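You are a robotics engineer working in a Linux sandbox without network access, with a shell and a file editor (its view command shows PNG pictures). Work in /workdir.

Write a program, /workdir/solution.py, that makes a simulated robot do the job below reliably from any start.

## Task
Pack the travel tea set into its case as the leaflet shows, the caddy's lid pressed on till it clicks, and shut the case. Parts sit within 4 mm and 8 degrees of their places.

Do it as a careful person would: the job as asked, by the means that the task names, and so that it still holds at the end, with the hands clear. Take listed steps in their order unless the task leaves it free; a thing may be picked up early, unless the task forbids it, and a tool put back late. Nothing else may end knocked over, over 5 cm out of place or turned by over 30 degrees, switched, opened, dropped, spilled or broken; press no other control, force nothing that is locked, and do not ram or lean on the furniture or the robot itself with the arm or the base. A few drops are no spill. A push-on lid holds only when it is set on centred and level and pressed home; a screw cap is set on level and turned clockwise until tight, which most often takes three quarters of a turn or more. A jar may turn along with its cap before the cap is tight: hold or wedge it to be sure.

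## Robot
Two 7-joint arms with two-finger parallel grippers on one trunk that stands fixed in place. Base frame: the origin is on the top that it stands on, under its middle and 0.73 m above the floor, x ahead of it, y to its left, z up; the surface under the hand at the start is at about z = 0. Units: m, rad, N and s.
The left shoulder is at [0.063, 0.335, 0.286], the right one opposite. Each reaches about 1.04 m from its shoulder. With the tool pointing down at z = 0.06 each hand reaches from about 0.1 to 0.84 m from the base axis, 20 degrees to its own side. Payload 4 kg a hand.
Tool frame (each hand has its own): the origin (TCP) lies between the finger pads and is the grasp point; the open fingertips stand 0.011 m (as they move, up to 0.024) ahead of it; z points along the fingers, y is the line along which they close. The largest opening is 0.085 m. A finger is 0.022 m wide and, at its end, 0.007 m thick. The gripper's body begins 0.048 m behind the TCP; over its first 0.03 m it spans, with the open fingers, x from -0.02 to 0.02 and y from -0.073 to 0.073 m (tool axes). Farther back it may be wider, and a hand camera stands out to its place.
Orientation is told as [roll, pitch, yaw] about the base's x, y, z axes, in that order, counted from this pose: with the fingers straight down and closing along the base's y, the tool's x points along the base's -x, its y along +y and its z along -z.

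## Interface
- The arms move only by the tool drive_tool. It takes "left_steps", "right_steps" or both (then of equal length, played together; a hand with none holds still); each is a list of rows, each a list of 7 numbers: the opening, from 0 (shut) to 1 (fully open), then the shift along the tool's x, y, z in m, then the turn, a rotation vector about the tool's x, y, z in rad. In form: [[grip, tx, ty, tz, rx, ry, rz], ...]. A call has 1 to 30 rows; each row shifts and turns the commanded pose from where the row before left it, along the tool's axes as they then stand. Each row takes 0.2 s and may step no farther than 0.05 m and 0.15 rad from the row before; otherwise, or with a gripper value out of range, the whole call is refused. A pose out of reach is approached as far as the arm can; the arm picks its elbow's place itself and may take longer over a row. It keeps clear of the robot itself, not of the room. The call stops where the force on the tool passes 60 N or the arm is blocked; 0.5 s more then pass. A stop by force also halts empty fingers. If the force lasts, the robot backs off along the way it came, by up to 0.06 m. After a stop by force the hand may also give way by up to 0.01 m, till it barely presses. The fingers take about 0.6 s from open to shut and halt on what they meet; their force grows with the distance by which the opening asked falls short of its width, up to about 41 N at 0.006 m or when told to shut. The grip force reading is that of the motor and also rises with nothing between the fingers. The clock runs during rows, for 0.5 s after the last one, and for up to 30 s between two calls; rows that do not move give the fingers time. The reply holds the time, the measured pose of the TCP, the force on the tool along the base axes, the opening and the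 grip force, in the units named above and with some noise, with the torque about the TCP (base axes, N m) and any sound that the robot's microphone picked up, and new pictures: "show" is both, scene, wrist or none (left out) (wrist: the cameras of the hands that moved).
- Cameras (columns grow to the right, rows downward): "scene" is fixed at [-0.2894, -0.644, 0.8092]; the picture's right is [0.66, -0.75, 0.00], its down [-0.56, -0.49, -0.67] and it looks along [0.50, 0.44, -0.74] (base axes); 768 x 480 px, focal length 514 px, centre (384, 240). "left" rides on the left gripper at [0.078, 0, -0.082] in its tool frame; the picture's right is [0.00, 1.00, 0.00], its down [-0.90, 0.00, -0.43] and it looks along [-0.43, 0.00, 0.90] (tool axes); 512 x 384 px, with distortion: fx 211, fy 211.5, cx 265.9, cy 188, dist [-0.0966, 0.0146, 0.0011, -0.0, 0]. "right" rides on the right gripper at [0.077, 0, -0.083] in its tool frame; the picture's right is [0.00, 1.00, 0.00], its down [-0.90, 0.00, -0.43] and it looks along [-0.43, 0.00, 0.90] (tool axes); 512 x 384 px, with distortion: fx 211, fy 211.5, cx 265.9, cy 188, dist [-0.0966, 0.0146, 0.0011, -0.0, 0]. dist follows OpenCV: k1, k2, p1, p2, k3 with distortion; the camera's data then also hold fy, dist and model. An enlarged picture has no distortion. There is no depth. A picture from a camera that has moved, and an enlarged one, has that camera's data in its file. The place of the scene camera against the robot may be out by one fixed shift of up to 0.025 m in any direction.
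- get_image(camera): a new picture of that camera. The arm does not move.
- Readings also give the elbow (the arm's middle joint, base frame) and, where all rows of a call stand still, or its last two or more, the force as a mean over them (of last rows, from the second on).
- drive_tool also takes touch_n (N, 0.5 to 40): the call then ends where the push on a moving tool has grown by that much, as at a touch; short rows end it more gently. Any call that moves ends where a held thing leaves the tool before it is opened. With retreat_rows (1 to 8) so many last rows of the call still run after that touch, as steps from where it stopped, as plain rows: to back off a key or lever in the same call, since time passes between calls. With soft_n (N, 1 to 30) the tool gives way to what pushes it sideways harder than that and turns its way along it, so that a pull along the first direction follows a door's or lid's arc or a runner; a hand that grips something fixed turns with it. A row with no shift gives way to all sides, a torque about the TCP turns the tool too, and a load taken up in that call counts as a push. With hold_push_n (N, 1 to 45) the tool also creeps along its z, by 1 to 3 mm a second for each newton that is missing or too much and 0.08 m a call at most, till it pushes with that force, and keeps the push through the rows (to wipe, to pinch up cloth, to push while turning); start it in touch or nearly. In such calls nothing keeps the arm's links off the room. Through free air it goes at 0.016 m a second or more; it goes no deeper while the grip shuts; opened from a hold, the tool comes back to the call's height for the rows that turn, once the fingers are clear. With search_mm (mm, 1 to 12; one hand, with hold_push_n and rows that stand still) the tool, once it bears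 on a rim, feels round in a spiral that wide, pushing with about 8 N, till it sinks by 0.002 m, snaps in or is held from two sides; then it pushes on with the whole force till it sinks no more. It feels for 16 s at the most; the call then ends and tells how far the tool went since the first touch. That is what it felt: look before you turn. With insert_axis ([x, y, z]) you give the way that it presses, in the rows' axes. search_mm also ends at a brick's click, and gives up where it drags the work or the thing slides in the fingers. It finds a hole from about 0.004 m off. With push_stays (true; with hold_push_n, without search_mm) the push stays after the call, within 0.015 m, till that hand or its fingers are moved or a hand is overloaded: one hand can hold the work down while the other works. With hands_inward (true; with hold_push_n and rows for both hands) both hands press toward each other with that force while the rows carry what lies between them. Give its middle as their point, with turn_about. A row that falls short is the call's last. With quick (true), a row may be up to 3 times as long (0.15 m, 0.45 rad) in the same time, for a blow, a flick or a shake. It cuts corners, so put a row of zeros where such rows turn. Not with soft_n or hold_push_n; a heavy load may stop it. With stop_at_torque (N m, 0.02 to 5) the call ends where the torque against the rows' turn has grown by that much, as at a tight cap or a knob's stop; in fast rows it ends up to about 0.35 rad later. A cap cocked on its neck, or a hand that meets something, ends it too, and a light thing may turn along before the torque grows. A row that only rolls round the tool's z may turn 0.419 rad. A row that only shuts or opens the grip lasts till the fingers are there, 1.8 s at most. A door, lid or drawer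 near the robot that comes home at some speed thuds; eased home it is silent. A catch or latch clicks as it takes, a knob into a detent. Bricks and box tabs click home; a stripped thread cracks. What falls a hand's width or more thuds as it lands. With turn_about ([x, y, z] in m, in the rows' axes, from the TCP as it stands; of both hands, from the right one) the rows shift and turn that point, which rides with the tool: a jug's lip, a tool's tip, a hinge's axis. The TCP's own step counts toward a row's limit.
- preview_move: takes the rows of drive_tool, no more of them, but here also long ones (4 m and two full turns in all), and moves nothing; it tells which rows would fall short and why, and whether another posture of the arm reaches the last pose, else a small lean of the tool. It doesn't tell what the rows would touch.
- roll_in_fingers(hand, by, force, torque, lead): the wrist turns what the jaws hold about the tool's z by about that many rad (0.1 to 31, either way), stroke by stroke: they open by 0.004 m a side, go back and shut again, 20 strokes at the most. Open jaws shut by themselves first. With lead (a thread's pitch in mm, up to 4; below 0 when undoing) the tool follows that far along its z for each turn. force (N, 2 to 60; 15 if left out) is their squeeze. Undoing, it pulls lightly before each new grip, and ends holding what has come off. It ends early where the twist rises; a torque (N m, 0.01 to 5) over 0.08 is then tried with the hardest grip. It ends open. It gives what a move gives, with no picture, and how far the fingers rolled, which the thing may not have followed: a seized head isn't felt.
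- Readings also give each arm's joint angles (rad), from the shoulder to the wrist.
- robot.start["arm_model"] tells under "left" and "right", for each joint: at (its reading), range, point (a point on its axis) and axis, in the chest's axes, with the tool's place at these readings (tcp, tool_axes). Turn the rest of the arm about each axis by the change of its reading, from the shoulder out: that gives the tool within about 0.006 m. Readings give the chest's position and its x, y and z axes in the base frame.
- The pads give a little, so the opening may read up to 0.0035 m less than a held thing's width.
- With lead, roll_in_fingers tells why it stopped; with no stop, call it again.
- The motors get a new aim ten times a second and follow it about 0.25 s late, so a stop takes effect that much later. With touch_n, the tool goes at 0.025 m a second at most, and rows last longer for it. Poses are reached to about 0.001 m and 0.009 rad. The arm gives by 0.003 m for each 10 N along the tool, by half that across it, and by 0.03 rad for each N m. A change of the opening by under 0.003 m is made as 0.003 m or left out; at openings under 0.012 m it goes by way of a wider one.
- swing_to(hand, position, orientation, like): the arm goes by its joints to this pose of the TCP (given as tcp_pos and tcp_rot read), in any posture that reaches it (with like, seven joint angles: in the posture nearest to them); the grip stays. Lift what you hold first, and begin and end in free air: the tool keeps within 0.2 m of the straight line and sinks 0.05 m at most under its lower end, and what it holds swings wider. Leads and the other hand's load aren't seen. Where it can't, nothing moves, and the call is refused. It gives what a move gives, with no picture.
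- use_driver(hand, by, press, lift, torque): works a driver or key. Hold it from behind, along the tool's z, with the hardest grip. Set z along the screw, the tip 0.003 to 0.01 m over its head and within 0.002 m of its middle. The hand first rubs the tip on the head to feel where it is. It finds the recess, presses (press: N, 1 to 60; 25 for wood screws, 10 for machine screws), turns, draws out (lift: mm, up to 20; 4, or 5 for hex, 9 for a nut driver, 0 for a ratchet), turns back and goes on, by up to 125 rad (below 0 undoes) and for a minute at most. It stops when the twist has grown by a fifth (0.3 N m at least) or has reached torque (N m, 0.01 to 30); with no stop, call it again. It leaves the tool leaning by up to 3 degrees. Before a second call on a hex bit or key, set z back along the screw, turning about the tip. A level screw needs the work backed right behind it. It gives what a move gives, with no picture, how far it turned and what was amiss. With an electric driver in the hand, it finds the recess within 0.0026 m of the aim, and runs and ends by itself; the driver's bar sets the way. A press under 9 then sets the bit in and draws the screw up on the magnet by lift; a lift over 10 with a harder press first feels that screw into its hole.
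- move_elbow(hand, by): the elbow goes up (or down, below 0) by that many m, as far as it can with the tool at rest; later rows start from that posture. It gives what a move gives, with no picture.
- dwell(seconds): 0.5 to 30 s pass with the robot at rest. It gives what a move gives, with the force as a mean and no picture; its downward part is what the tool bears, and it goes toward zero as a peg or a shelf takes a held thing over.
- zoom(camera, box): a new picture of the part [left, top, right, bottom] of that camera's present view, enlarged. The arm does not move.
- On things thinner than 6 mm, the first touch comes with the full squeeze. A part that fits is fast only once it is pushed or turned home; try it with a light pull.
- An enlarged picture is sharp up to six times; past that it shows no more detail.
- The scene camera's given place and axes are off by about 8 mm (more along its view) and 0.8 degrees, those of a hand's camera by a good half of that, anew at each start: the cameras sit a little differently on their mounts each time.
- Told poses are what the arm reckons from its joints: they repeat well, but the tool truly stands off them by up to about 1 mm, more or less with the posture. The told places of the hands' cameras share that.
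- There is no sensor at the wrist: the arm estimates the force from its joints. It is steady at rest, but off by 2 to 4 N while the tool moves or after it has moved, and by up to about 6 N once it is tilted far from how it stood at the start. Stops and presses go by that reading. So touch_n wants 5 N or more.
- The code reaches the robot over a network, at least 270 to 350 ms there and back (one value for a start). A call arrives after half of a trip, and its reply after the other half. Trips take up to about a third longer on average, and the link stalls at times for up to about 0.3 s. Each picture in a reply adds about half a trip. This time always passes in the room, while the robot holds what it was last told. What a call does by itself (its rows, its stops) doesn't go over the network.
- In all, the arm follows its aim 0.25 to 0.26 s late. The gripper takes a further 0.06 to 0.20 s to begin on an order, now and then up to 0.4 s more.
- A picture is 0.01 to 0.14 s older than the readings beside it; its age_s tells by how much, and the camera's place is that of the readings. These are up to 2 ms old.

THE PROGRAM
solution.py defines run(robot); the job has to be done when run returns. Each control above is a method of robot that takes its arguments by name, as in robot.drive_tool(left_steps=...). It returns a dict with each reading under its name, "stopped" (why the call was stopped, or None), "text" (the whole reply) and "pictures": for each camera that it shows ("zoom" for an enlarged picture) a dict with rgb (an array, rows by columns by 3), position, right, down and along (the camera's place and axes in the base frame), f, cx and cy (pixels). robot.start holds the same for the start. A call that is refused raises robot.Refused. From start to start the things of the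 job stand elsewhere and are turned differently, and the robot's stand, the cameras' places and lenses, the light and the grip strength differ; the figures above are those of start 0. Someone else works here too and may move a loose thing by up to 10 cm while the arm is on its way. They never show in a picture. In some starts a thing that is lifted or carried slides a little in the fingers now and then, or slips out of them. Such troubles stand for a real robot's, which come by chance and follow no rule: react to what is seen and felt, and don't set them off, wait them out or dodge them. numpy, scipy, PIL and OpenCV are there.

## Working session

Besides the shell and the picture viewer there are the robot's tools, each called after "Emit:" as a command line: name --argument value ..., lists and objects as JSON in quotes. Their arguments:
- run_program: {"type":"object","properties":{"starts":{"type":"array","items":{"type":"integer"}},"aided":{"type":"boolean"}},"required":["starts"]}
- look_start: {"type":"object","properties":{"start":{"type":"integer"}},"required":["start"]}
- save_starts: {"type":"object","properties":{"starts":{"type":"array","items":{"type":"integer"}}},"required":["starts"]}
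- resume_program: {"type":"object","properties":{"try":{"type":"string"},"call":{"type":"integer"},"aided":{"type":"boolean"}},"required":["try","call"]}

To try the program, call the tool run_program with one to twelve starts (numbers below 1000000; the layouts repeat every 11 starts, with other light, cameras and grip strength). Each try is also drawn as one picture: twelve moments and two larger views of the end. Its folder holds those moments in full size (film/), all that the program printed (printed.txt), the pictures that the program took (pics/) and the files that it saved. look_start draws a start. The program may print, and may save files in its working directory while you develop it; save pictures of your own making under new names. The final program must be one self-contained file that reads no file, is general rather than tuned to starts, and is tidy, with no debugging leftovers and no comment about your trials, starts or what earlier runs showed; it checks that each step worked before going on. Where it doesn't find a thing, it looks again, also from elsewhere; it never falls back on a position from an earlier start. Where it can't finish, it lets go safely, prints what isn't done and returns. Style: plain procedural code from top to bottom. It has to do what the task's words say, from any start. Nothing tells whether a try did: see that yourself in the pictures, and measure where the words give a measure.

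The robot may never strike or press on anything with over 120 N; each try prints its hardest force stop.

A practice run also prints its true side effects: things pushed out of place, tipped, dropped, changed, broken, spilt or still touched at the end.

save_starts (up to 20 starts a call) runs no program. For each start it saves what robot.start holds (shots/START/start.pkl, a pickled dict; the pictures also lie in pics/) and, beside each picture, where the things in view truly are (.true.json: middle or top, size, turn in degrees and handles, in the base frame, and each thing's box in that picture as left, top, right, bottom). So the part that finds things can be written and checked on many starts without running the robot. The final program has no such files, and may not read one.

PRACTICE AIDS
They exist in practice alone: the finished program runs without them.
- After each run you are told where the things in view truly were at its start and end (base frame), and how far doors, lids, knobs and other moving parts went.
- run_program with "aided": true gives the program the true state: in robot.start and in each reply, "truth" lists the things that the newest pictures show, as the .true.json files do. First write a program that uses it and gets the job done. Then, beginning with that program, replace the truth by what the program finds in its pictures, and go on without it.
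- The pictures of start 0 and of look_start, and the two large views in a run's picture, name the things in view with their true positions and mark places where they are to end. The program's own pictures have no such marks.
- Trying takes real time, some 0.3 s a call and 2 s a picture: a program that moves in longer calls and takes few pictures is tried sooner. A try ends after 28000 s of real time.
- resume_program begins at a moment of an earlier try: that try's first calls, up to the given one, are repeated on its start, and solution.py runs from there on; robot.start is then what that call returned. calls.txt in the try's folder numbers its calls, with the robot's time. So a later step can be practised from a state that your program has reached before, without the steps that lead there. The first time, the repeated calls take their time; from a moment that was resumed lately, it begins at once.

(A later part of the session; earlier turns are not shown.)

```bash
cd /workdir/dev; cat src/40_shapes.py src/50_vision.py src/55_detect.py
```

```text
# ---------------------------------------------------------------- how the things look

# A cue is the way in which the colour changes (red, green, blue) on going outward over an edge.
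ANY, LIGHTER, DARKER = (0, 0, 0), (0.4, 0.4, 0.2), (-0.2, -0.4, -0.4)
LESS_RED, LESS_GREEN, LESS_YELLOW, LESS_BLUE = (-1, 1, 0), (1, -1, 0), (-0.3, -0.3, 0.6), (0.7, 0, -0.7)

# Colours as ranges of log(red / green) and log(green / blue), counted from those of the grey table.
COLOURS = {
    'grey': ((-0.07, 0.07), (-0.12, 0.12)), 'glass': ((-0.07, 0.16), (-0.08, 0.32)),
    'red': ((0.17, 0.7), (0, 0.27)), 'brown': ((0.14, 0.55), (0.05, 0.5)), 'green': ((-1.2, -0.12), (0, 0.6)),
    'gold': ((0.1, 0.45), (0.68, 1.6)), 'yellow': ((0.1, 0.3), (0.52, 0.85)), 'blue': ((-0.4, -0.07), (-0.8, -0.17)),
    'wood': ((0.15, 0.32), (0.27, 0.58)),
}

# An edge shows as an outline (one of its faces is turned to the camera), as a crease (both are), or
# inside a vessel, through its mouth.
OUTLINE, CREASE, INSIDE = 1, 2, 3


def edge(points, along, outward, face, other_face, cue, shows):
    """Samples of an edge, each with seven rows of three numbers."""
    return np.stack(np.broadcast_arrays(points, along, outward, face, other_face, cue, [shows] * 3), 1).astype(float)


def moved(T, edges):
    edges = edges.copy()
    edges[:, :5] = turned(T, edges[:, :5])
    edges[:, 0] += origin(T)
    return edges


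def circle(count=48, phase=0.):
    angles = 2 * np.pi * (np.arange(count) + phase) / count
    return np.c_[np.cos(angles), np.sin(angles), 0 * angles]


def ring(radius, height, cue, wall=Z, shows=CREASE, count=48):
    """A circular edge between a level face and a wall that faces this way at the ring's +x side."""
    out = circle(count)
    return edge(radius * out + height * Z, np.cross(Z, out), out, Z, wall[0] * out + wall[2] * Z, cue, shows)


def outline(profile, cue, count=48):
    """The silhouette of a body of revolution, from its (radius, height) corners, foot first."""
    profile, out = np.array(profile, float), circle(count)
    slopes = unit(np.vstack([(1, 0), np.diff(profile, axis=0), (-1, 0)]))
    edges = []
    for k, (radius, height) in enumerate(profile):
        faces = [dz * out - dr * Z for dr, dz in slopes[k:k + 2]]
        edges.append(edge(radius * out + height * Z, np.cross(Z, out), out, *faces, cue, OUTLINE))
    for a, b, (dr, dz) in zip(profile, profile[1:], slopes[1:]):
        faces = [dz * circle(count, phase) - dr * Z for phase in (-0.5, 0.5)]
        pieces = int(norm(b - a) / 3 + 0.5)
        for radius, height in a + np.outer((np.arange(pieces) + 0.5) / max(pieces, 1), b - a):
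            edges.append(edge(radius * out + height * Z, dr * out + dz * Z, out, *faces, cue, OUTLINE))
    return np.vstack(edges)


def tube(line, cue):
    """The silhouette of a bent tube through (x, z, radius) points."""
    edges = []
    for (x0, z0, r0), (x1, z1, r1) in zip(line, line[1:]):
        piece = outline([(r0, 0), (r1, np.hypot(x1 - x0, z1 - z0))], cue, 24)[48:]
        edges.append(moved(pose((x0, 0, z0), Y * np.arctan2(x1 - x0, z1 - z0)), piece))
    return np.vstack(edges)


def line(a, b, outward, cue, faces=(Z, Z), shows=CREASE, step=4.):
    a, b = np.array(a, float), np.array(b, float)
    count = int(norm(b - a) / step) + 1
    points = a + np.outer((np.arange(count) + 0.5) / count, b - a)
    return edge(points, unit(b - a), outward, *faces, cue, shows)


def polygon(corners, height, cue, step=4.):
    """The edges of a flat figure whose corners run counterclockwise."""
    corners = np.c_[corners, np.full(len(corners), height)]
    return np.vstack([line(a, b, unit(np.cross(b - a, Z)), cue, step=step)
                      for a, b in zip(corners, np.roll(corners, -1, 0))])


def rectangle(x, y, length, width):
    return [(x - length, y - width), (x + length, y - width), (x + length, y + width), (x - length, y + width)]


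def prism(section, length, cue, step, shows=OUTLINE):
    """The edges of a bar along x, from the counterclockwise (y, z) corners of its section."""
    corners = np.c_[np.zeros(len(section)), section]
    faces = unit(np.cross(np.roll(corners, -1, 0) - corners, X))
    edges = []
    for a, b, face, before in zip(corners, np.roll(corners, -1, 0), faces, np.roll(faces, 1, 0)):
        edges.append(line(a - length * X, a + length * X, face + before, cue, (face, before), shows, step))
        edges += [line(a + length * end, b + length * end, face + end, cue, (face, end), shows, step / 2)
                  for end in (X, -X)]
    return np.vstack(edges)


def spouted_ring(radius, height, spout):
    """A ring of the pitcher's rim, drawn out to its spout."""
    edges, off = ring(radius, height, ANY, count=96), np.abs(np.arange(96) - 48)
    edges[:, 0] += spout * np.maximum(1 - off / 9, 0)[:, None] ** 1.5 * circle(96)
    edges[:, 1] = unit(np.roll(edges[:, 0], -1, 0) - np.roll(edges[:, 0], 1, 0))
    return edges[(off % 2 == 1) | (off < 9) & (off > 0)]


def spots(colour, radius, height, count=12):
    return [(colour, point) for point in radius * circle(count) + height * Z]


def case_edges():
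    edges = [moved(pose((x, y, 0)), ring(radius, FOAM_TOP, LIGHTER)) for x, y, radius in POCKETS]
    edges = [edges[0][3:-2], *edges[1:], polygon(rectangle(*SLOT), FOAM_TOP, LIGHTER, 3)]
    for out, reach, span in ((X, 125, 62 * Y), (-X, 125, 62 * Y), (Y, 72, 115 * X), (-Y, 72, 115 * X)):
        for height, shows in ((FOAM_TOP, CREASE), (30, OUTLINE)):
            middle = reach * out + height * Z
            edges.append(line(middle - span, middle + span, out, LESS_YELLOW, (Z, -out), shows, 5))
    return np.vstack(edges)


def leaflet_look():
    """The leaflet's lower edge and the two large pictures of the shut case above it."""
    face = about(X, np.pi / 2 - LEAFLET_LEAN)
    figures = [rectangle(121.5, 52.5, 50.5, 32.5), [(-89, 32), (1, 14), (14, 47), (14, 75), (-75, 92), (-89, 55)]]
    edges = [polygon(figure, 0, LIGHTER, 8) for figure in figures] + [line(-200 * X, 200 * X, -Y, DARKER, step=12)]
    marks = [('blue', (x, y, 0)) for x in (-65, -40, -15, 90, 120, 150) for y in (40, 65)]
    marks += [('grey', (x, y, 0)) for x in (-105, 30, 58, 190) for y in (25, 50, 75)]
    return moved(face, np.vstack(edges)), [(colour, face[:3, :3] @ point) for colour, point in marks], []


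@lru_cache
def look_of(kind):
    """A thing's edges, points on it with their colours, and discs (radius, height) that hide its own edges, mouth first."""
    discs = []
    if kind == 'pot':
        handle = [(x, z, 3.6) for x, z in ((28, 38.5), (38, 39), (43.2, 34.3), (43.2, 18.7), (37.6, 12.6))]
        edges = [outline([(20, 0), (26.8, 8.2), (28.9, 16), (29, 28.5), (26, 40.6), (22, 47)], ANY),
                 ring(18.4, 47, LIGHTER), ring(22, 47, ANY, X + Z), tube(handle, ANY),
                 tube([(-29.6, 26.2, 6.3), (-35.8, 31, 5.3), (-43.4, 44.8, 3.4)], ANY)]
        marks, discs = spots('red', 23, 44), [(28, 30), (25, 40), (21, 46.5)]
    elif kind == 'infuser':
        edges = [ring(21, 32, ANY), ring(16.25, 32, ANY), ring(14, 1.9, ANY, shows=INSIDE, count=32),
                 outline([(15, 0), (17.85, 4.3), (17.85, 30)], ANY)]
        marks, discs = spots('grey', 18.5, 32) + spots('grey', 8, 32, 4), [(16, 32), (20.5, 30.5)]
    elif kind == 'pot lid':
        edges = [outline([(21.4, 7), (21.45, 9.5)], ANY),
                 outline([(4.5, 15), (6.9, 17.3), (6.9, 22.2), (4, 24.5)], ANY, 16)]
        marks = spots('red', 16, 11) + spots('red', 7, 14, 4)
    elif kind == 'pitcher':
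        body = outline([(22, 0), (25, 3), (25, 52)], ANY)
        edges = [spouted_ring(25.4, 62, 4.6), spouted_ring(22.9, 62, 4.2), body[body[:, 0, 2] < 52]]
        marks = spots('glass', 14, 45)
    elif kind == 'caddy':
        edges = [outline([(21, 0), (21.95, 1.5), (21.95, 44)], ANY), ring(21.95, 44, ANY, X),
                 ring(17.45, 56, LIGHTER), ring(19.05, 56, ANY)]
        marks, discs = spots('green', 15, 50, 8) + spots('green', 15, 25, 8), [(19, 55.9), (19, 50)]
    elif kind == 'caddy lid':
        edges = [outline([(22, 0), (22, 14.2), (20.8, 16)], ANY), ring(21.5, 14.8, ANY, X)]
        marks = spots('gold', 17, 16) + spots('gold', 8, 16, 4)
    elif kind == 'cup':
        edges = [outline([(16.5, 4.7), (25, 32)], ANY), ring(23.8, 32, DARKER, count=64),
                 ring(15.55, 9.3, ANY, shows=INSIDE, count=24)]
        marks, discs = spots('grey', 19, 32) + spots('grey', 8, 32, 4), [(22, 31.9)]
    elif kind == 'scoop':
        half = [(7, 0), (12.9, 6.5), (12.9, 15), (10.1, 15), (10.1, 7.2), (5.4, 3.3)]
        section = half + [(-y, z) for y, z in half[::-1]]
        edges = [prism(section, 45.8, ANY, 5), prism(section, 45.8, ANY, 12, CREASE)]
        marks = [('brown', (x, y, 11)) for x in np.arange(-40, 41, 16) for y in (-8, 8)]
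    elif kind == 'case':
        edges = [case_edges()]
        marks = [('yellow', (x, y, FOAM_TOP)) for x in np.arange(-115, 116, 46) for y in (-12, 65)]
    elif kind == 'lid':
        edges = [prism(rectangle(0, 58.5, 77, 28.5), 130, ANY, 14), prism(rectangle(-85, 38, 8.5, 2), 16, LESS_RED, 3)]
        marks = [('blue', (x, y, 87)) for x in (-100, 0, 100) for y in (-50, 50)]
    else:
        return leaflet_look()
    return np.vstack(edges), marks, discs


# ---------------------------------------------------------------- measuring in pictures

def camera(picture):
    """The camera's pose for this picture, with the measured error of its mount taken out."""
    return picture['eye'] @ state['lens'][picture['hand']]


def pixels(picture, points):
    """Where points, given in the camera's frame, lie in the picture."""
    return points[..., :2] / np.maximum(points[..., 2:], 1) * picture['f'] + picture['centre']


def in_picture(picture, spots, margin=3):
    return ((spots > margin) & (spots < np.array(picture['rgb'].shape[1::-1]) - 1 - margin)).all(-1)


def finger_solids(T, opening):
    """The gripper as blocks that hide things from its own camera."""
    tip, half = fingertip(opening), opening / 2
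    solids = [block(T, 20, 75, -110, -50)]
    for side in (1, -1):
        solids += [block(T @ shift(Y, side * (half + middle)), length, width, tip - back, tip - front)
                   for middle, length, width, back, front in
                   ((4, 11.5, 3.8, 40, -0.5), (11, 8, 5, 40, 5), (20, 14, 12, 45, 30), (20, 20, 22, 75, 40))]
    return solids


def in_sight(eye, points, solids):
    """Whether the straight ways from the points to the eye are free."""
    ways = eye - points
    steps = np.r_[2, np.arange(4, 60, 3), np.arange(60, norm(ways, axis=-1).max(initial=0) - 30, 7)]
    return clearance(points[:, None] + unit(ways)[:, None] * steps[:, None], 0., solids, 1.) > 0.2


def facing(kind, T):
    """The numbers of the edge samples that a thing shows to a camera in whose frame it stands at T."""
    edges, _, discs = look_of(kind)
    sight, shows = origin(inv(T)) - edges[:, 0], edges[:, 6, 0]
    shown = (dot(edges[:, 3], sight) > 0) * 1 + (dot(edges[:, 4], sight) > 0) == shows
    for radius, height in discs[::-1]:
        share = (height - edges[:, 0, 2]) / sight[:, 2]
        under = (share > 0) & (norm((edges[:, 0] + share[:, None] * sight)[:, :2], axis=1) < radius)
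        shown = np.where(shows == INSIDE, under, shown & ~under)
    return np.flatnonzero(shown)


def edge_peaks(picture, edges, width):
    """The best places for each edge (camera frame) within width of it: offsets in mm, and strengths."""
    points = edges[:, 0]
    across = unit(np.cross(edges[:, 1], points))
    across *= np.where(dot(across, edges[:, 2]) < 0, -1, 1)[:, None]
    scale = picture['f'] / points[:, 2] / norm(across[:, :2], axis=1)
    half = int(np.clip(2 * width * np.median(scale), 5, 70)) + 5
    steps = np.arange(-half, half + 1) * 0.5
    spots = pixels(picture, points)[:, None] + unit(across[:, :2])[:, None] * steps[:, None]
    aside = unit(across[:, 1::-1] * [1, -1])[:, None] * np.clip(0.6 * np.median(scale), 0.6, 2)
    colours = sum(cv2.remap(picture['rgb'], (spots + k * aside).astype(np.float32), None, cv2.INTER_LINEAR,
                            borderMode=cv2.BORDER_REPLICATE) for k in (-1, 0, 1)) / 3
    level = gaussian_filter1d(colours, 8, axis=1) + 12
    change = 5 * gaussian_filter1d(colours, 1.6, axis=1, order=1) / level
    cues = edges[:, 5, None]
    rise = np.where(cues.any(-1), dot(change, cues), norm(change, axis=-1) * 0.58)
    before, here, after = rise[:, 3:-5], rise[:, 4:-4], rise[:, 5:-3]
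    height = np.where((here > before) & (here >= after), here, 0).clip(0)
    fine = 0.25 * (before - after) / np.minimum(before - 2 * here + after, -1e-9)
    best = np.argsort(-height, axis=1)[:, :4]
    height, offset = (np.take_along_axis(a, best, 1) for a in (height, steps[4:-4] + fine.clip(-0.5, 0.5)))
    return across, offset / scale[:, None], height ** 2 / (height ** 2 + 0.05 ** 2), 1 / scale


def agreement(offsets, strengths, tolerance):
    """For each edge sample, how well its best peak agrees, and that peak's offset."""
    weights = strengths * np.exp(-0.5 * (offsets / tolerance[:, None]) ** 2)
    best = weights.argmax(-1)[..., None]
    return np.take_along_axis(weights, best, -1)[..., 0], np.take_along_axis(offsets, best, -1)[..., 0]


def shown_edges(kind, picture, T, solids):
    """The edges, in their own frame, that this picture shows of a thing at T in the camera's frame."""
    edges = look_of(kind)[0][facing(kind, T)]
    total = len(edges)
    edges = edges[in_picture(picture, pixels(picture, placed(T, edges[:, 0])))]
    points = placed(camera(picture) @ T, edges[:, 0])
    edges = edges[in_sight(origin(camera(picture)), points, solids + picture['fingers'])]
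    return edges, len(edges) / max(total, 1)


def adjust(kind, pictures, place, spreads, solids, widths):
    """Finds the numbers, expected to be 0 give or take their spreads, at which place(numbers, picture)
    puts a thing's edges on those in the pictures. Also returns the share of its edges that agree and
    the share that is in view, both in the last picture."""
    spreads, guess, dice = np.array(spreads, float), np.zeros(len(spreads)), np.random.default_rng(0)
    for width in widths:
        rows = []
        for picture in pictures:
            T = place(guess * spreads, picture)
            edges, shown = shown_edges(kind, picture, T, solids)
            if len(edges) >= 8:
                across, offsets, strengths, pixel = edge_peaks(picture, moved(T, edges), width)
                nudged = np.array([place((guess + 0.01 * e) * spreads, picture) for e in np.eye(len(guess))])
                slopes = 100 * dot(placed(nudged - T, edges[:, 0]), across).T
                rows.append((slopes, offsets, strengths, 0.2 + 0.4 * pixel))
        if len(edges) < 8:
            return guess * spreads, 0., shown
        slopes, offsets, strengths, tolerance = (np.concatenate(column) for column in zip(*rows))
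        tries = 48 if width > 1.5 else 1
        chosen = (strengths * dice.random((tries, *strengths.shape))).argmax(-1)
        weights = np.take_along_axis(strengths, chosen.T, 1).T * (dice.random(chosen.shape) < 12 / len(slopes))
        weights[0], misses = 0, np.take_along_axis(offsets, chosen.T, 1).T
        steps, blur = np.zeros((tries, len(guess))), 0
        for blur in (width / 3, width / 5, width / 8, width / 12, 0, 0):
            weighted = slopes.T * (weights / tolerance ** 2 / 2)[:, None]
            pull = dot(weighted, misses[:, None]) - (guess + steps) * (weights.any(1)[:, None])
            steps = steps + np.linalg.solve(weighted @ slopes + np.eye(len(guess)), pull[..., None])[..., 0]
            weights, misses = agreement(offsets - (steps @ slopes.T)[..., None], strengths, tolerance + blur)
        best = np.argmax(weights.mean(1) - 0.003 * dot(guess + steps, guess + steps))
        guess = guess + steps[best]
    return guess * spreads, weights[best, -len(edges):].mean(), shown


def fit(kind, pictures, T, spreads, solids, widths=(7, 3, 1), pivot=None):
    """Refines a thing's pose; the spreads are for shifts and turns in the pivot's frame."""
    pivot = T if pivot is None else pivot
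    rest = inv(pivot) @ T
    numbers, score, shown = adjust(kind, pictures, lambda n, p: inv(camera(p)) @ pivot @ pose(n[:3], n[3:]) @ rest,
                                   spreads, solids, widths)
    return pivot @ pose(numbers[:3], numbers[3:]) @ rest, score, shown


# ---------------------------------------------------------------- finding things in pictures

def tints(rgb):
    return -np.diff(np.log(cv2.GaussianBlur(rgb, (0, 0), 1.5) + 8), axis=-1)


def colour_maps(picture):
    """For each colour, how well each pixel has it."""
    tint = tints(picture['rgb']) - state['white'][picture['hand']]
    ranges = np.array(list(COLOURS.values()), np.float32)[:, None, None]
    excess = np.maximum(np.maximum(ranges[..., 0] - tint, tint - ranges[..., 1]), 0)
    return np.exp(-dot(excess, excess) / 0.05 ** 2)


def edge_maps(picture):
    """For eight directions, how clearly a sharp edge runs across that direction at or next to each pixel."""
    logs = np.log(cv2.GaussianBlur(picture['rgb'], (0, 0), 0.7) + 12)
    down, right = np.gradient(logs, axis=(0, 1))
    change = np.array([0.58 * norm(right * np.cos(a) + down * np.sin(a), axis=-1) for a in np.arange(8) * np.pi / 8])
    maps = []
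    for ridge in np.maximum(change - np.roll(change, 4, 0), 0).astype(np.float32):
        sharp = np.maximum(ridge - cv2.GaussianBlur(ridge, (0, 0), 4), 0) ** 2
        maps.append(cv2.GaussianBlur(cv2.dilate(sharp / (sharp + 0.018 ** 2), np.ones((3, 3))), (0, 0), 0.7))
    return np.array(maps) - 0.8 * np.roll(maps, 4, 0)


def spot_under(picture, spots, height):
    """Where the rays through these pixels meet a level plane."""
    flat = (spots - picture['centre']) / picture['f']
    eye = camera(picture)
    rays = turned(eye, np.concatenate([flat, np.ones(flat.shape[:-1] + (1,))], -1))
    return origin(eye) + rays * (height - eye[2, 3]) / np.minimum(rays[..., 2:], -0.1)


def coarsened(picture, grain):
    """The picture shrunk so that a pixel covers about that many mm of the table."""
    size = np.array(picture['rgb'].shape[1::-1])
    depth = placed(inv(camera(picture)), spot_under(picture, size[None] / 2, 30))[0, 2]
    factor = np.clip(np.round(128 * depth / picture['f'] / grain), 16, 128) / 128
    rgb = cv2.resize(picture['rgb'], None, fx=factor, fy=factor, interpolation=cv2.INTER_AREA)
    return dict(picture, rgb=rgb, f=picture['f'] * factor, centre=(picture['centre'] + 0.5) * factor - 0.5)


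def middle_of(kind):
    return shift(Z, KINDS[kind]['blocks'][0][3] / 2 if kind in KINDS else 0)


def ground(spots):
    """About how high the surface is that things stand on at these spots."""
    if state['case'] is None:
        return np.full(len(spots), BOARD_TOP / 2)
    return np.where(gap(spots * [1, 1, 0], case_solids()[0]) <= 0, FOAM_TOP - 6, BOARD_TOP / 2)


@lru_cache
def stances(kind, fallen):
    """The ways in which a thing may stand, as poses of its middle above the ground."""
    if kind not in KINDS:
        return pose(-BOARD_TOP / 2 * Z, np.outer(np.radians(np.arange(0, 360, 3)), Z))
    if kind == 'scoop':
        roll, yaw = np.radians(every([0, 15, -15] + [55, -55, 90, -90, 180] * fallen, np.arange(0, 180, 6)))
        return middle_of(kind) @ about(Z, yaw) @ about(X, roll)
    tilts = [(0, 1), (14, 8), (27, 12)] + [(45, 16), (68, 20), (90, 24), (107, 24), (135, 16), (180, 1)] * fallen
    return middle_of(kind) @ pose(turn=np.vstack([np.radians(tilt) * circle(count) for tilt, count in tilts]))


def template(kind, picture, T):
    """Map numbers and pixels of a thing's edges and colour marks, for T in the camera's frame."""
    edges, marks, _ = look_of(kind)
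    edges = edges[facing(kind, T)]
    if kind == 'pot':
        edges = edges[norm(edges[:, 0, :2], axis=1) < 29.2]
    edges = edges[np.linspace(0, len(edges) - 1, 72 if kind in KINDS else 150).astype(int)]
    points = placed(T, edges[:, 0])
    across = np.cross(turned(T, edges[:, 1]), points)
    ways = np.round(np.arctan2(across[:, 1], across[:, 0]) * 8 / np.pi).astype(int) % 8
    colours = np.array([8 + list(COLOURS).index(colour) for colour, _ in marks])
    spots = [np.round(pixels(picture, p)).astype(int) for p in (points, placed(T, np.array([p for _, p in marks])))]
    return (ways, spots[0]), (colours, spots[1])


def sweep(picture, kinds, spots, grain, fallen=False):
    """(score, kind, pose) for the good matches in the picture near the spots, best first."""
    picture, patch, pad = coarsened(picture, grain), 32, 160
    maps = np.pad(np.concatenate([edge_maps(picture), colour_maps(picture)]), ((0, 0), (pad, pad), (pad, pad)))
    windows = sliding_window_view(maps, (patch, patch), axis=(1, 2))
    to_camera, found = inv(camera(picture)), []

    def matches(channels, places):
        columns, rows = np.clip(places + pad - patch // 2, 0, np.array(windows.shape[2:0:-1]) - 1).T
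        return windows[channels, rows, columns].mean(0)

    centres = np.transpose(every(*[np.arange(patch // 2, n, patch) for n in picture['rgb'].shape[1::-1]]))
    under = spot_under(picture, centres, 30)
    near = norm((under[:, None] - spots)[..., :2], axis=-1).min(1) < 25 + 20 * grain
    for (centre, height), kind in product(zip(centres[near], ground(under[near])), kinds):
        for stance in stances(kind, fallen):
            T, level = stance.copy(), stance[2, 3] + height
            T[:3, 3] = spot_under(picture, centre, level)
            edges, marks = template(kind, picture, to_camera @ T @ inv(middle_of(kind)))
            colour = matches(*marks)
            scores = matches(*edges) * (0.3 + 0.7 * colour) - 0.1 * tilt_of(T)
            if scores.max() > 0.25:
                row, column = np.unravel_index(scores.argmax(), scores.shape)
                T[:3, 3] = spot_under(picture, centre + [column, row] - patch // 2, level)
                found.append((scores.max(), kind, T @ inv(middle_of(kind))))
            if kind in KINDS and tilt_of(T) < 0.1 and (colour.max() < 0.25 or scores.max() < 0.15 and kind != 'scoop'):
                break
    return sorted(found, key=lambda match: -match[0])


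def colour_at(picture, maps, colour, points):
    """How well the picture has that colour at these points; 0 outside it."""
    spots = pixels(picture, placed(inv(camera(picture)), points))
    inside = in_picture(picture, spots)
    columns, rows = np.moveaxis(np.where(inside[..., None], spots, 0).astype(int), -1, 0)
    return maps[list(COLOURS).index(colour), rows, columns] * inside


def colour_score(kind, picture, T):
    maps = colour_maps(picture)
    return np.mean([colour_at(picture, maps, colour, placed(T, np.array([point]))) for colour, point in look_of(kind)[1]])


def centre_of(kind, T):
    return origin(T @ middle_of(kind))


def likelihood(kind, T, score, fallen):
    """A fit's score, lowered for a part that leans or that would float above the ground or sink into it."""
    lowest = part_balls(kind, T)[:, 2].min()
    astray = max(abs(lowest - ground(origin(T)[None])[0]) - (25 if fallen else 7), 0)
    return score - 0.1 * tilt_of(T) - 0.02 * astray


def turn_spout(kind, pictures, T, solids):
    """The part at T, turned about its axis to where its spout fits best."""
    tries = [fit(kind, pictures, T @ about(Z, yaw), (0.5, 0.5, 0.5, 0.01, 0.01, 0.08), solids, (3, 1))
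             for yaw in np.radians(np.arange(0, 360, 10))]
    return max(tries, key=lambda result: result[1])[0]


def recognise(picture, kinds, spot, fallen, known=None):
    """(rating, kind, pose) for each of the kinds that may stand at the spot of a close picture, best first.
    The part that is known to be there, if any, gives one more pose to begin from."""
    solids, found = scenery(known), []
    matches = [match for match in sweep(picture, kinds, spot[None], 0.7, fallen)
               if norm((centre_of(*match[1:]) - spot)[:2]) < 32]
    spreads = (5, 5, 10 if fallen else 4, 0.12, 0.12, 0.1)

    def rated(kind, T, widths):
        T, score, shown = fit(kind, [picture], T, spreads, solids, widths, pose(centre_of(kind, T)))
        return likelihood(kind, T, score * min(shown / 0.75, 1), fallen), T

    for kind in kinds:
        starts = [T for score, its_kind, T in matches if its_kind == kind and score > 0.6 * matches[0][0]]
        starts = starts[:10] + [T for T in starts[10:] if tilt_of(T) < 0.1][:2] + ([known['pose']] if known else [])
        if starts:
            rating, T = max((rated(kind, T, (5, 2, 1)) for T in starts), key=lambda result: result[0])
            if KINDS[kind]['same'] == 1 and rating > 0.2:
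                T = turn_spout(kind, [picture], T, solids)
            rating, T = rated(kind, T, (3, 1, 1))
            found.append((rating * min(0.3 + 1.4 * colour_score(kind, picture, T), 1), kind, T))
    return sorted(found, key=lambda result: -result[0])
```

```bash
cd /workdir/dev; cat src/60_robot.py src/70_survey.py
```

```text
# ---------------------------------------------------------------- working the robot

def call(control, **arguments):
    state['now'] = {**state['now'], 'heard': None, **getattr(state['robot'], control)(**arguments)}
    return state['now']


def reading(name):
    return np.array(state['now'][state['hand'] + '_' + name])


def tool_pose():
    return pose(1000 * reading('tcp_pos'), Rotation.from_euler('xyz', reading('tcp_rot')).as_rotvec()) @ FINGERS_DOWN


def aim():
    """The pose that the working hand was last told."""
    return state['aim'][state['hand']]


def drive(poses, **options):
    """Leads the working hand through the poses, a row for each. Returns why it stopped early, or None."""
    hand = state['hand']
    for chunk in np.split(poses, range(30, len(poses), 30)):
        steps = inv(np.concatenate([[aim()], chunk[:-1]])) @ chunk
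        rows = np.c_[np.full(len(chunk), state['grip'][hand] / FULL_OPENING), origin(steps) / 1000, turn_of(steps)]
        stopped = call('drive_tool', **{hand + '_steps': rows.tolist()}, **options)['stopped']
        path = between([aim(), *chunk], 0.2, 0.002) if stopped else chunk[-1:]
        state['aim'][hand] = path[np.argmin(np.dot([1, 100], apart(path, tool_pose())))]
        if state['load'] and 1000 * reading('opening') < KINDS[state['load']['kind']]['width'] / 3:
            state['load'], state['missed'] = None, (origin(tool_pose()), True)
            raise RuntimeError('a part slipped out of the fingers')
        if stopped:
            return stopped
    return None


def set_grip(opening):
    """Opens or shuts the fingers and returns the opening at which they halt."""
    if opening != state['grip'][state['hand']]:
        state['grip'][state['hand']] = opening
        drive(aim()[None])
    return 1000 * reading('opening')


def glide(T, step=10., **options):
    """Moves the tool straight to T. Returns why it stopped early, or None."""
    return drive(between([aim(), T], step, step / 200)[1:], **options)


def tool_balls():
    balls, load = gripper_balls(1000 * reading('opening')), state['load']
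    return np.vstack([balls, part_balls(load['kind'], load['pose'])]) if load else balls


def follow(path, gaps):
    """Drives along a close path, slowly where the gaps to things are small."""
    distances, angles = apart(path[:-1], path[1:])
    near = minimum_filter1d(gaps, 11)[1:]
    time = np.cumsum(np.maximum(distances / np.clip(1.2 * near, 9, 36), angles / np.clip(near / 250, 0.05, 0.11)))
    if drive(path[1:][np.r_[np.diff(time.astype(int)) > 0, True]]):
        raise RuntimeError('the arm met something on its way')
    for _ in range(3):
        distance, angle = apart(tool_pose(), aim())
        if distance < 2.5 and angle < 0.025:
            return
        print('OFF', distance, angle, reading('joint angles'))
        drive(aim()[None])
    state['aim'][state['hand']] = tool_pose()
    if distance > 6 or angle > 0.05:
        raise RuntimeError('the arm fell short of its aim')


def travel(T):
    """Takes the working hand, with what it holds, to T. Returns False if there is no free way."""
    hand, balls = state['hand'], tool_balls()
    solids = solids_for(hand)
    path = route(hand, aim(), T, balls, solids)
    if path is not None:
        for leg in np.split(path, range(90, len(path) - 20, 90)):
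            raise_elbow()
            leg = between([aim(), *leg])
            follow(leg, room(hand, leg, balls, solids)[0])
        raise_elbow()
    return path is not None


def raise_elbow():
    """Brings the elbow back to the posture that the planning takes for granted."""
    if norm(1000 * reading('elbow') - posture(state['hand'], aim())[1]) > 140:
        call('move_elbow', hand=state['hand'], by=0.3)


def park():
    if not travel(rest_pose(state['hand'])):
        raise RuntimeError('there is no free way to the rest pose')


def take_hand(hand):
    """Makes this the working hand; the other one rests meanwhile."""
    if hand != state['hand']:
        park()
        state['hand'] = hand


def frame_of(picture):
    axes = Rotation.from_matrix(np.c_[picture['right'], picture['down'], picture['along']])
    return pose(1000 * np.array(picture['position']), axes.as_rotvec())


def eye_at(hand, T):
    """Where the hand's camera is with the tool at T."""
    return T @ state['mount'][hand] @ state['lens'][hand]


def look(points):
    """An enlarged picture of the points from the working hand's camera."""
    hand, size = state['hand'], np.array([512., 384.])
    wide = state['wide'][hand]
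    rays = placed(inv(eye_at(hand, tool_pose())), points)
    flat = rays[:, :2] / np.maximum(rays[:, 2], 0.5 * norm(rays, axis=1))[:, None]
    flat *= np.polyval([wide['dist'][1], wide['dist'][0], 1], dot(flat, flat))[:, None]
    spots = np.clip(flat * wide['f'] + [wide['cx'], wide['cy']], 0, size)
    half = size / 2 * np.clip(max(np.ptp(spots, axis=0) / size), 1 / 6, 0.99)
    middle = np.clip((spots.min(0) + spots.max(0)) / 2, half + 1, size - half - 1)
    picture = call('zoom', camera=hand, box=[*(middle - half).tolist(), *(middle + half).tolist()])['pictures']['zoom']
    return dict(eye=frame_of(picture), hand=hand, f=picture['f'], centre=np.array([picture['cx'], picture['cy']]),
                rgb=np.asarray(picture['rgb'], np.float32), fingers=finger_solids(tool_pose(), 1000 * reading('opening')))


def around(kind, T, margin):
    """Points that enclose a thing with that margin."""
    points = placed(T, look_of(kind)[0][::5, 0])
    return np.vstack([points + margin * way for way in (X, Y, -X, -Y)])


def begin(robot):
    """Takes the start's readings and parks both arms, by ways that lie above everything on the table."""
    state.update(robot=robot, now=robot.start, case=None, lid=LID_OPEN, leaflet=None, parts=[], packed={}, load=None,
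                 missed=(None, False), plain={}, white={}, calibrated=set(), wide=robot.start['pictures'], aim={}, mount={}, lens={hand: pose() for hand in SIDE}, grip=dict.fromkeys(SIDE, FULL_OPENING))
    for hand in SIDE:
        state['hand'] = hand
        state['aim'][hand], state['mount'][hand] = tool_pose(), inv(tool_pose()) @ frame_of(robot.start['pictures'][hand])
    for hand in sorted(SIDE, key=lambda h: -SIDE[h] * state['aim'][h][1, 3]):
        state['hand'] = hand
        glide(shift(Z, max(320 - aim()[2, 3], 0)) @ aim(), 30.)
        park()


# ---------------------------------------------------------------- looking about

CELLS = np.transpose(every(np.arange(40., 720, 40), np.arange(-880., 900, 40), [30.]))


def viewpoints(hand, target, nearest, farthest, count=1500):
    """Tool poses, well clear of everything, from which the hand's camera has the target before it."""
    dice = np.random.default_rng(0)
    turns = (about(Z, dice.uniform(-np.pi, np.pi, count)) @ about(X, dice.uniform(-0.4, 0.4, count))
             @ about(Y, dice.uniform(-0.6, 0.6, count)) @ FINGERS_DOWN)
    rays = unit(np.c_[dice.uniform(-0.4, 0.4, count), dice.uniform(-0.5, -0.1, count), np.ones(count)])
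    spots = eye_at(hand, turns) @ pose(rays * dice.uniform(nearest, farthest, (count, 1)))
    tools = pose(target - origin(spots)) @ turns
    gaps, slack = room(hand, tools, tool_balls(), solids_for(hand) + [block(pose(), 2000, 2000, 0, 70)])
    return tools[(gaps > 28) & (slack > 0.25)]


def in_view(hand, tools, points, solids):
    """For each tool pose, which of the points the camera sees well, clear of the fingers."""
    eyes = eye_at(hand, tools)
    x, y, z = np.moveaxis(placed(inv(eyes), points), -1, 0)
    seen = (np.abs(x) < 0.85 * z) & (y > -0.8 * z) & (y < 0.08 * z)
    for k, eye in enumerate(eyes):
        seen[k, seen[k]] = in_sight(origin(eye), points[seen[k]], solids)
    return seen


def detour(hand, tools):
    """How far the arm's joints have to turn to reach each tool pose."""
    return np.abs(posture(hand, tools)[0] - posture(hand, state['aim'][hand])[0]).max(-1) + 3 * (hand != state['hand'])


def calibrate(hand):
    """Measures how the hand's camera sits on its mount, from views of the case from several sides."""
    take_hand(hand)
    case, solids, pictures = state['case'], scenery('case'), []
    spreads = np.array([10, 10, 0.05, 3, 3, 3, 0.006, 0.006, 0.006])

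    def case_at(numbers):
        return case @ pose((*numbers[:2], 0), numbers[2] * Z)

    def place(numbers, picture):
        return inv(picture['eye'] @ pose(numbers[3:6], numbers[6:])) @ case_at(numbers)

    points = look_of('case')[0][::20, 0]
    tools = np.vstack([viewpoints(hand, origin(case), *span)[:100] for span in ((210, 330), (330, 620))])
    seen = in_view(hand, tools, placed(case, points), solids)
    tools, seen = tools[seen.mean(1) > 0.7], seen[seen.mean(1) > 0.7]
    rays = np.array([unit(placed(place(numbers, dict(eye=tools @ state['mount'][hand])), points))
                     for numbers in np.vstack([np.diag(spreads), np.zeros(9)])])
    slopes = (rays[:9] - rays[9]) * seen[..., None] / 0.003
    gains, known = np.einsum('itpc,jtpc->tij', slopes, slopes), np.eye(9)
    untried = np.ones(len(tools), bool)
    while untried.any() and len(pictures) < 5:
        best = np.argmax(np.where(untried, np.linalg.slogdet(known + gains)[1] - 0.1 * detour(hand, tools), -np.inf))
        untried[best] = False
        if travel(tools[best]):
            pictures.append(look(around('case', case, 15)))
            known = known + gains[best]
    numbers, score, _ = adjust('case', pictures, place, spreads, solids, (14, 7, 3, 1, 1)) if pictures else (0, 0, 0)
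    print('CAL', hand, len(pictures), np.round(numbers * np.array([1,1,1e3,1,1,1,1e3,1e3,1e3]), 1), round(score, 2))
    if score > 0.45:
        state['lens'][hand], state['case'] = pose(numbers[3:6], numbers[6:]), case_at(numbers)
        state['calibrated'].add(hand)


def overview(heading, radius):
    """A wide picture of the table from high up, or None if the working hand can't get there."""
    hand = state['hand']
    if not travel(high_pose(hand, SIDE[hand] * heading, radius) @ about(Y, 0.1)):
        return None
    picture = look(placed(eye_at(hand, aim()), np.array([(-400., -340, 400), (400, 100, 400)])))
    tint = tints(picture['rgb'])[picture['rgb'][..., 1] > 40]
    state['white'].setdefault(hand, np.median(tint[norm(tint, axis=1) < 0.3], axis=0))
    return picture


def locate(kind, picture):
    """The pose of the case or of the leaflet, if the picture and a closer one show it."""
    for _, _, T in sweep(picture, [kind], CELLS, 2.4)[:2]:
        solids = lid_solids(T) if kind == 'case' else []
        T, score, shown = fit(kind, [look(around(kind, T, 25))], T, (8, 8, 5, 0.01, 0.01, 0.04), solids, (14, 7, 3, 2))
        note('locate', kind, [_pics[-1]], T, T, score, shown)
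        if score > 0.4 and shown > 0.5:
            return levelled(T)
    return None


def find_landmarks():
    """Finds the case and the leaflet from above. What is packed moves along with the case."""
    hands = [state['hand']] if state['load'] else [state['hand'], other_hand(state['hand'])]
    found = {'case': None, 'leaflet': state['leaflet']}
    for views, hand in product(([(-0.3, 250)], [(-0.3, 420), (-0.8, 380), (0.4, 330)]), hands):
        for view in views:
            wanted = [kind for kind in found if found[kind] is None]
            if wanted or hand not in state['white']:
                take_hand(hand)
                picture = overview(*view)
                found.update({kind: locate(kind, picture) for kind in wanted if picture})
    if found['case'] is None:
        raise RuntimeError('the case is not to be seen')
    shift_case(found['case'])
    state['leaflet'] = found['leaflet']


def shift_case(case):
    for part in state['packed'].values():
        part['pose'] = case @ inv(state['case']) @ part['pose']
    state['case'] = case


def missing():
    """The kinds of which a part has yet to be found."""
    known = [part['kind'] for part in state['parts'] + [state['load']] if part]
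    return [kind for kind in KINDS if known.count(kind) < [step[0] for step in STEPS].count(kind)]


def best_view(worth):
    """Takes a hand to where it sees the most of the cells' worth; returns which cells it sees there."""
    cells = np.flatnonzero(worth > 0.03 * worth.max())
    nearby = np.exp(-(norm(CELLS[cells, None] - CELLS[cells], axis=-1) / 120) ** 2)
    peak = np.argmax(nearby @ worth[cells] * worth[cells] ** 0.5)
    solids, views = scenery(), []
    for hand in SIDE:
        tools = viewpoints(hand, CELLS[cells[peak]], 330, 500)[:50]
        seen = in_view(hand, tools, CELLS[cells] - 15 * Z, solids)
        steep = unit(origin(eye_at(hand, tools))[:, None] - CELLS[cells])[..., 2]
        seen &= steep > 0.7
        gains = (seen * steep ** 2) @ worth[cells] / (1 + 0.15 * detour(hand, tools))
        views += [(gain, hand, tool, cells[its]) for gain, tool, its in zip(gains, tools, seen) if its[peak]]
    for _, hand, tool, seen in sorted(views, key=lambda view: -view[0])[:5]:
        take_hand(hand)
        if travel(tool):
            return seen, cells[peak]
    return cells[:0], cells[peak]


def note_plain(picture, cells):
    """Keeps the cells round which the picture shows nothing but table, or nothing but board."""
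    maps = colour_maps(picture)
    for colour, height in (('grey', 0), ('wood', BOARD_TOP)):
        spots = CELLS[cells] * [1, 1, 0] + height * Z
        plain = colour_at(picture, maps, colour, spots[:, None] + np.vstack([18 * circle(8), 36 * circle(24)])).min(1) > 0.4
        state['plain'].update(zip(cells[plain], spots[plain]))


def inspect(picture, cells, fallen):
    """Takes a close look at each spot of the picture where a missing part seems to stand, and keeps what it finds."""
    tried = []
    for score, kind, T in sweep(picture, missing(), CELLS[cells], 1., fallen):
        spot = centre_of(kind, T)
        if score < 0.36 or len(tried) == 8:
            break
        if kind not in missing() or any(norm((spot - other)[:2]) < 28 for other in tried):
            continue
        solids = scenery('case' if fallen else None)
        if clearance(spot[None], 0., solids) < (6 if fallen else 14) or not in_sight(origin(camera(picture)), spot[None], solids)[0]:
            continue
        tried.append(spot)
        close = look(spot + 62 * circle(8))
        for rating, kind, T in recognise(close, list(KINDS), spot, fallen)[:1]:
            note('found?', kind, [close], T, pose(), rating, score)
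            if rating > 0.55 and kind in missing() and clearance(centre_of(kind, T)[None], 0., solids) > 6:
                state['parts'].append(dict(kind=kind, pose=T, packed=False, fallen=fallen))


def search():
    """Looks for the missing parts from place after place, first where one was last, else near the known things."""
    (last, fallen), unseen = state['missed'], np.ones(len(CELLS))
    for _ in range(16):
        if not missing():
            state['missed'] = (None, False)
            return
        known = np.array([origin(T) for T in [state['case']] + [part['pose'] for part in state['parts']]])
        hope = np.exp(-norm(CELLS[:, None] - known, axis=-1).min(1) / 170)
        if last is not None:
            hope = 0.02 * hope + np.exp(-(norm((CELLS - last)[:, :2], axis=1) / 110) ** 2)
        hope *= clearance(CELLS[:, None] + (50 if fallen else -15) * Z, 0., scenery()) > 10
        seen, peak = best_view(hope * unseen)
        print('VIEW', state['hand'], origin(aim()).round(), CELLS[peak], len(seen), missing())
        rays = placed(inv(eye_at(state['hand'], aim())), CELLS[seen])
        flat = rays[:, :2] / rays[:, 2:]
        tiles = (np.abs(flat[:, None] - flat) * rays[:, None, 2:] < [150, 105]).all(-1)
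        least = 0.25 * (tiles @ (hope * unseen)[seen]).max(initial=0)
        while missing() and len(seen) and (tiles @ (hope * unseen)[seen]).max() > least:
            cells = seen[tiles[np.argmax(tiles @ (hope * unseen)[seen])]]
            picture = look(np.vstack(CELLS[cells, None] + 55 * circle(4)))
            note_plain(picture, cells)
            inspect(picture, cells, fallen)
            unseen[cells] *= 0.04
        unseen[norm(CELLS - CELLS[peak], axis=1) < 60] *= 1 if len(seen) else 0.04
    raise RuntimeError('not found: ' + ', '.join(missing()))
```

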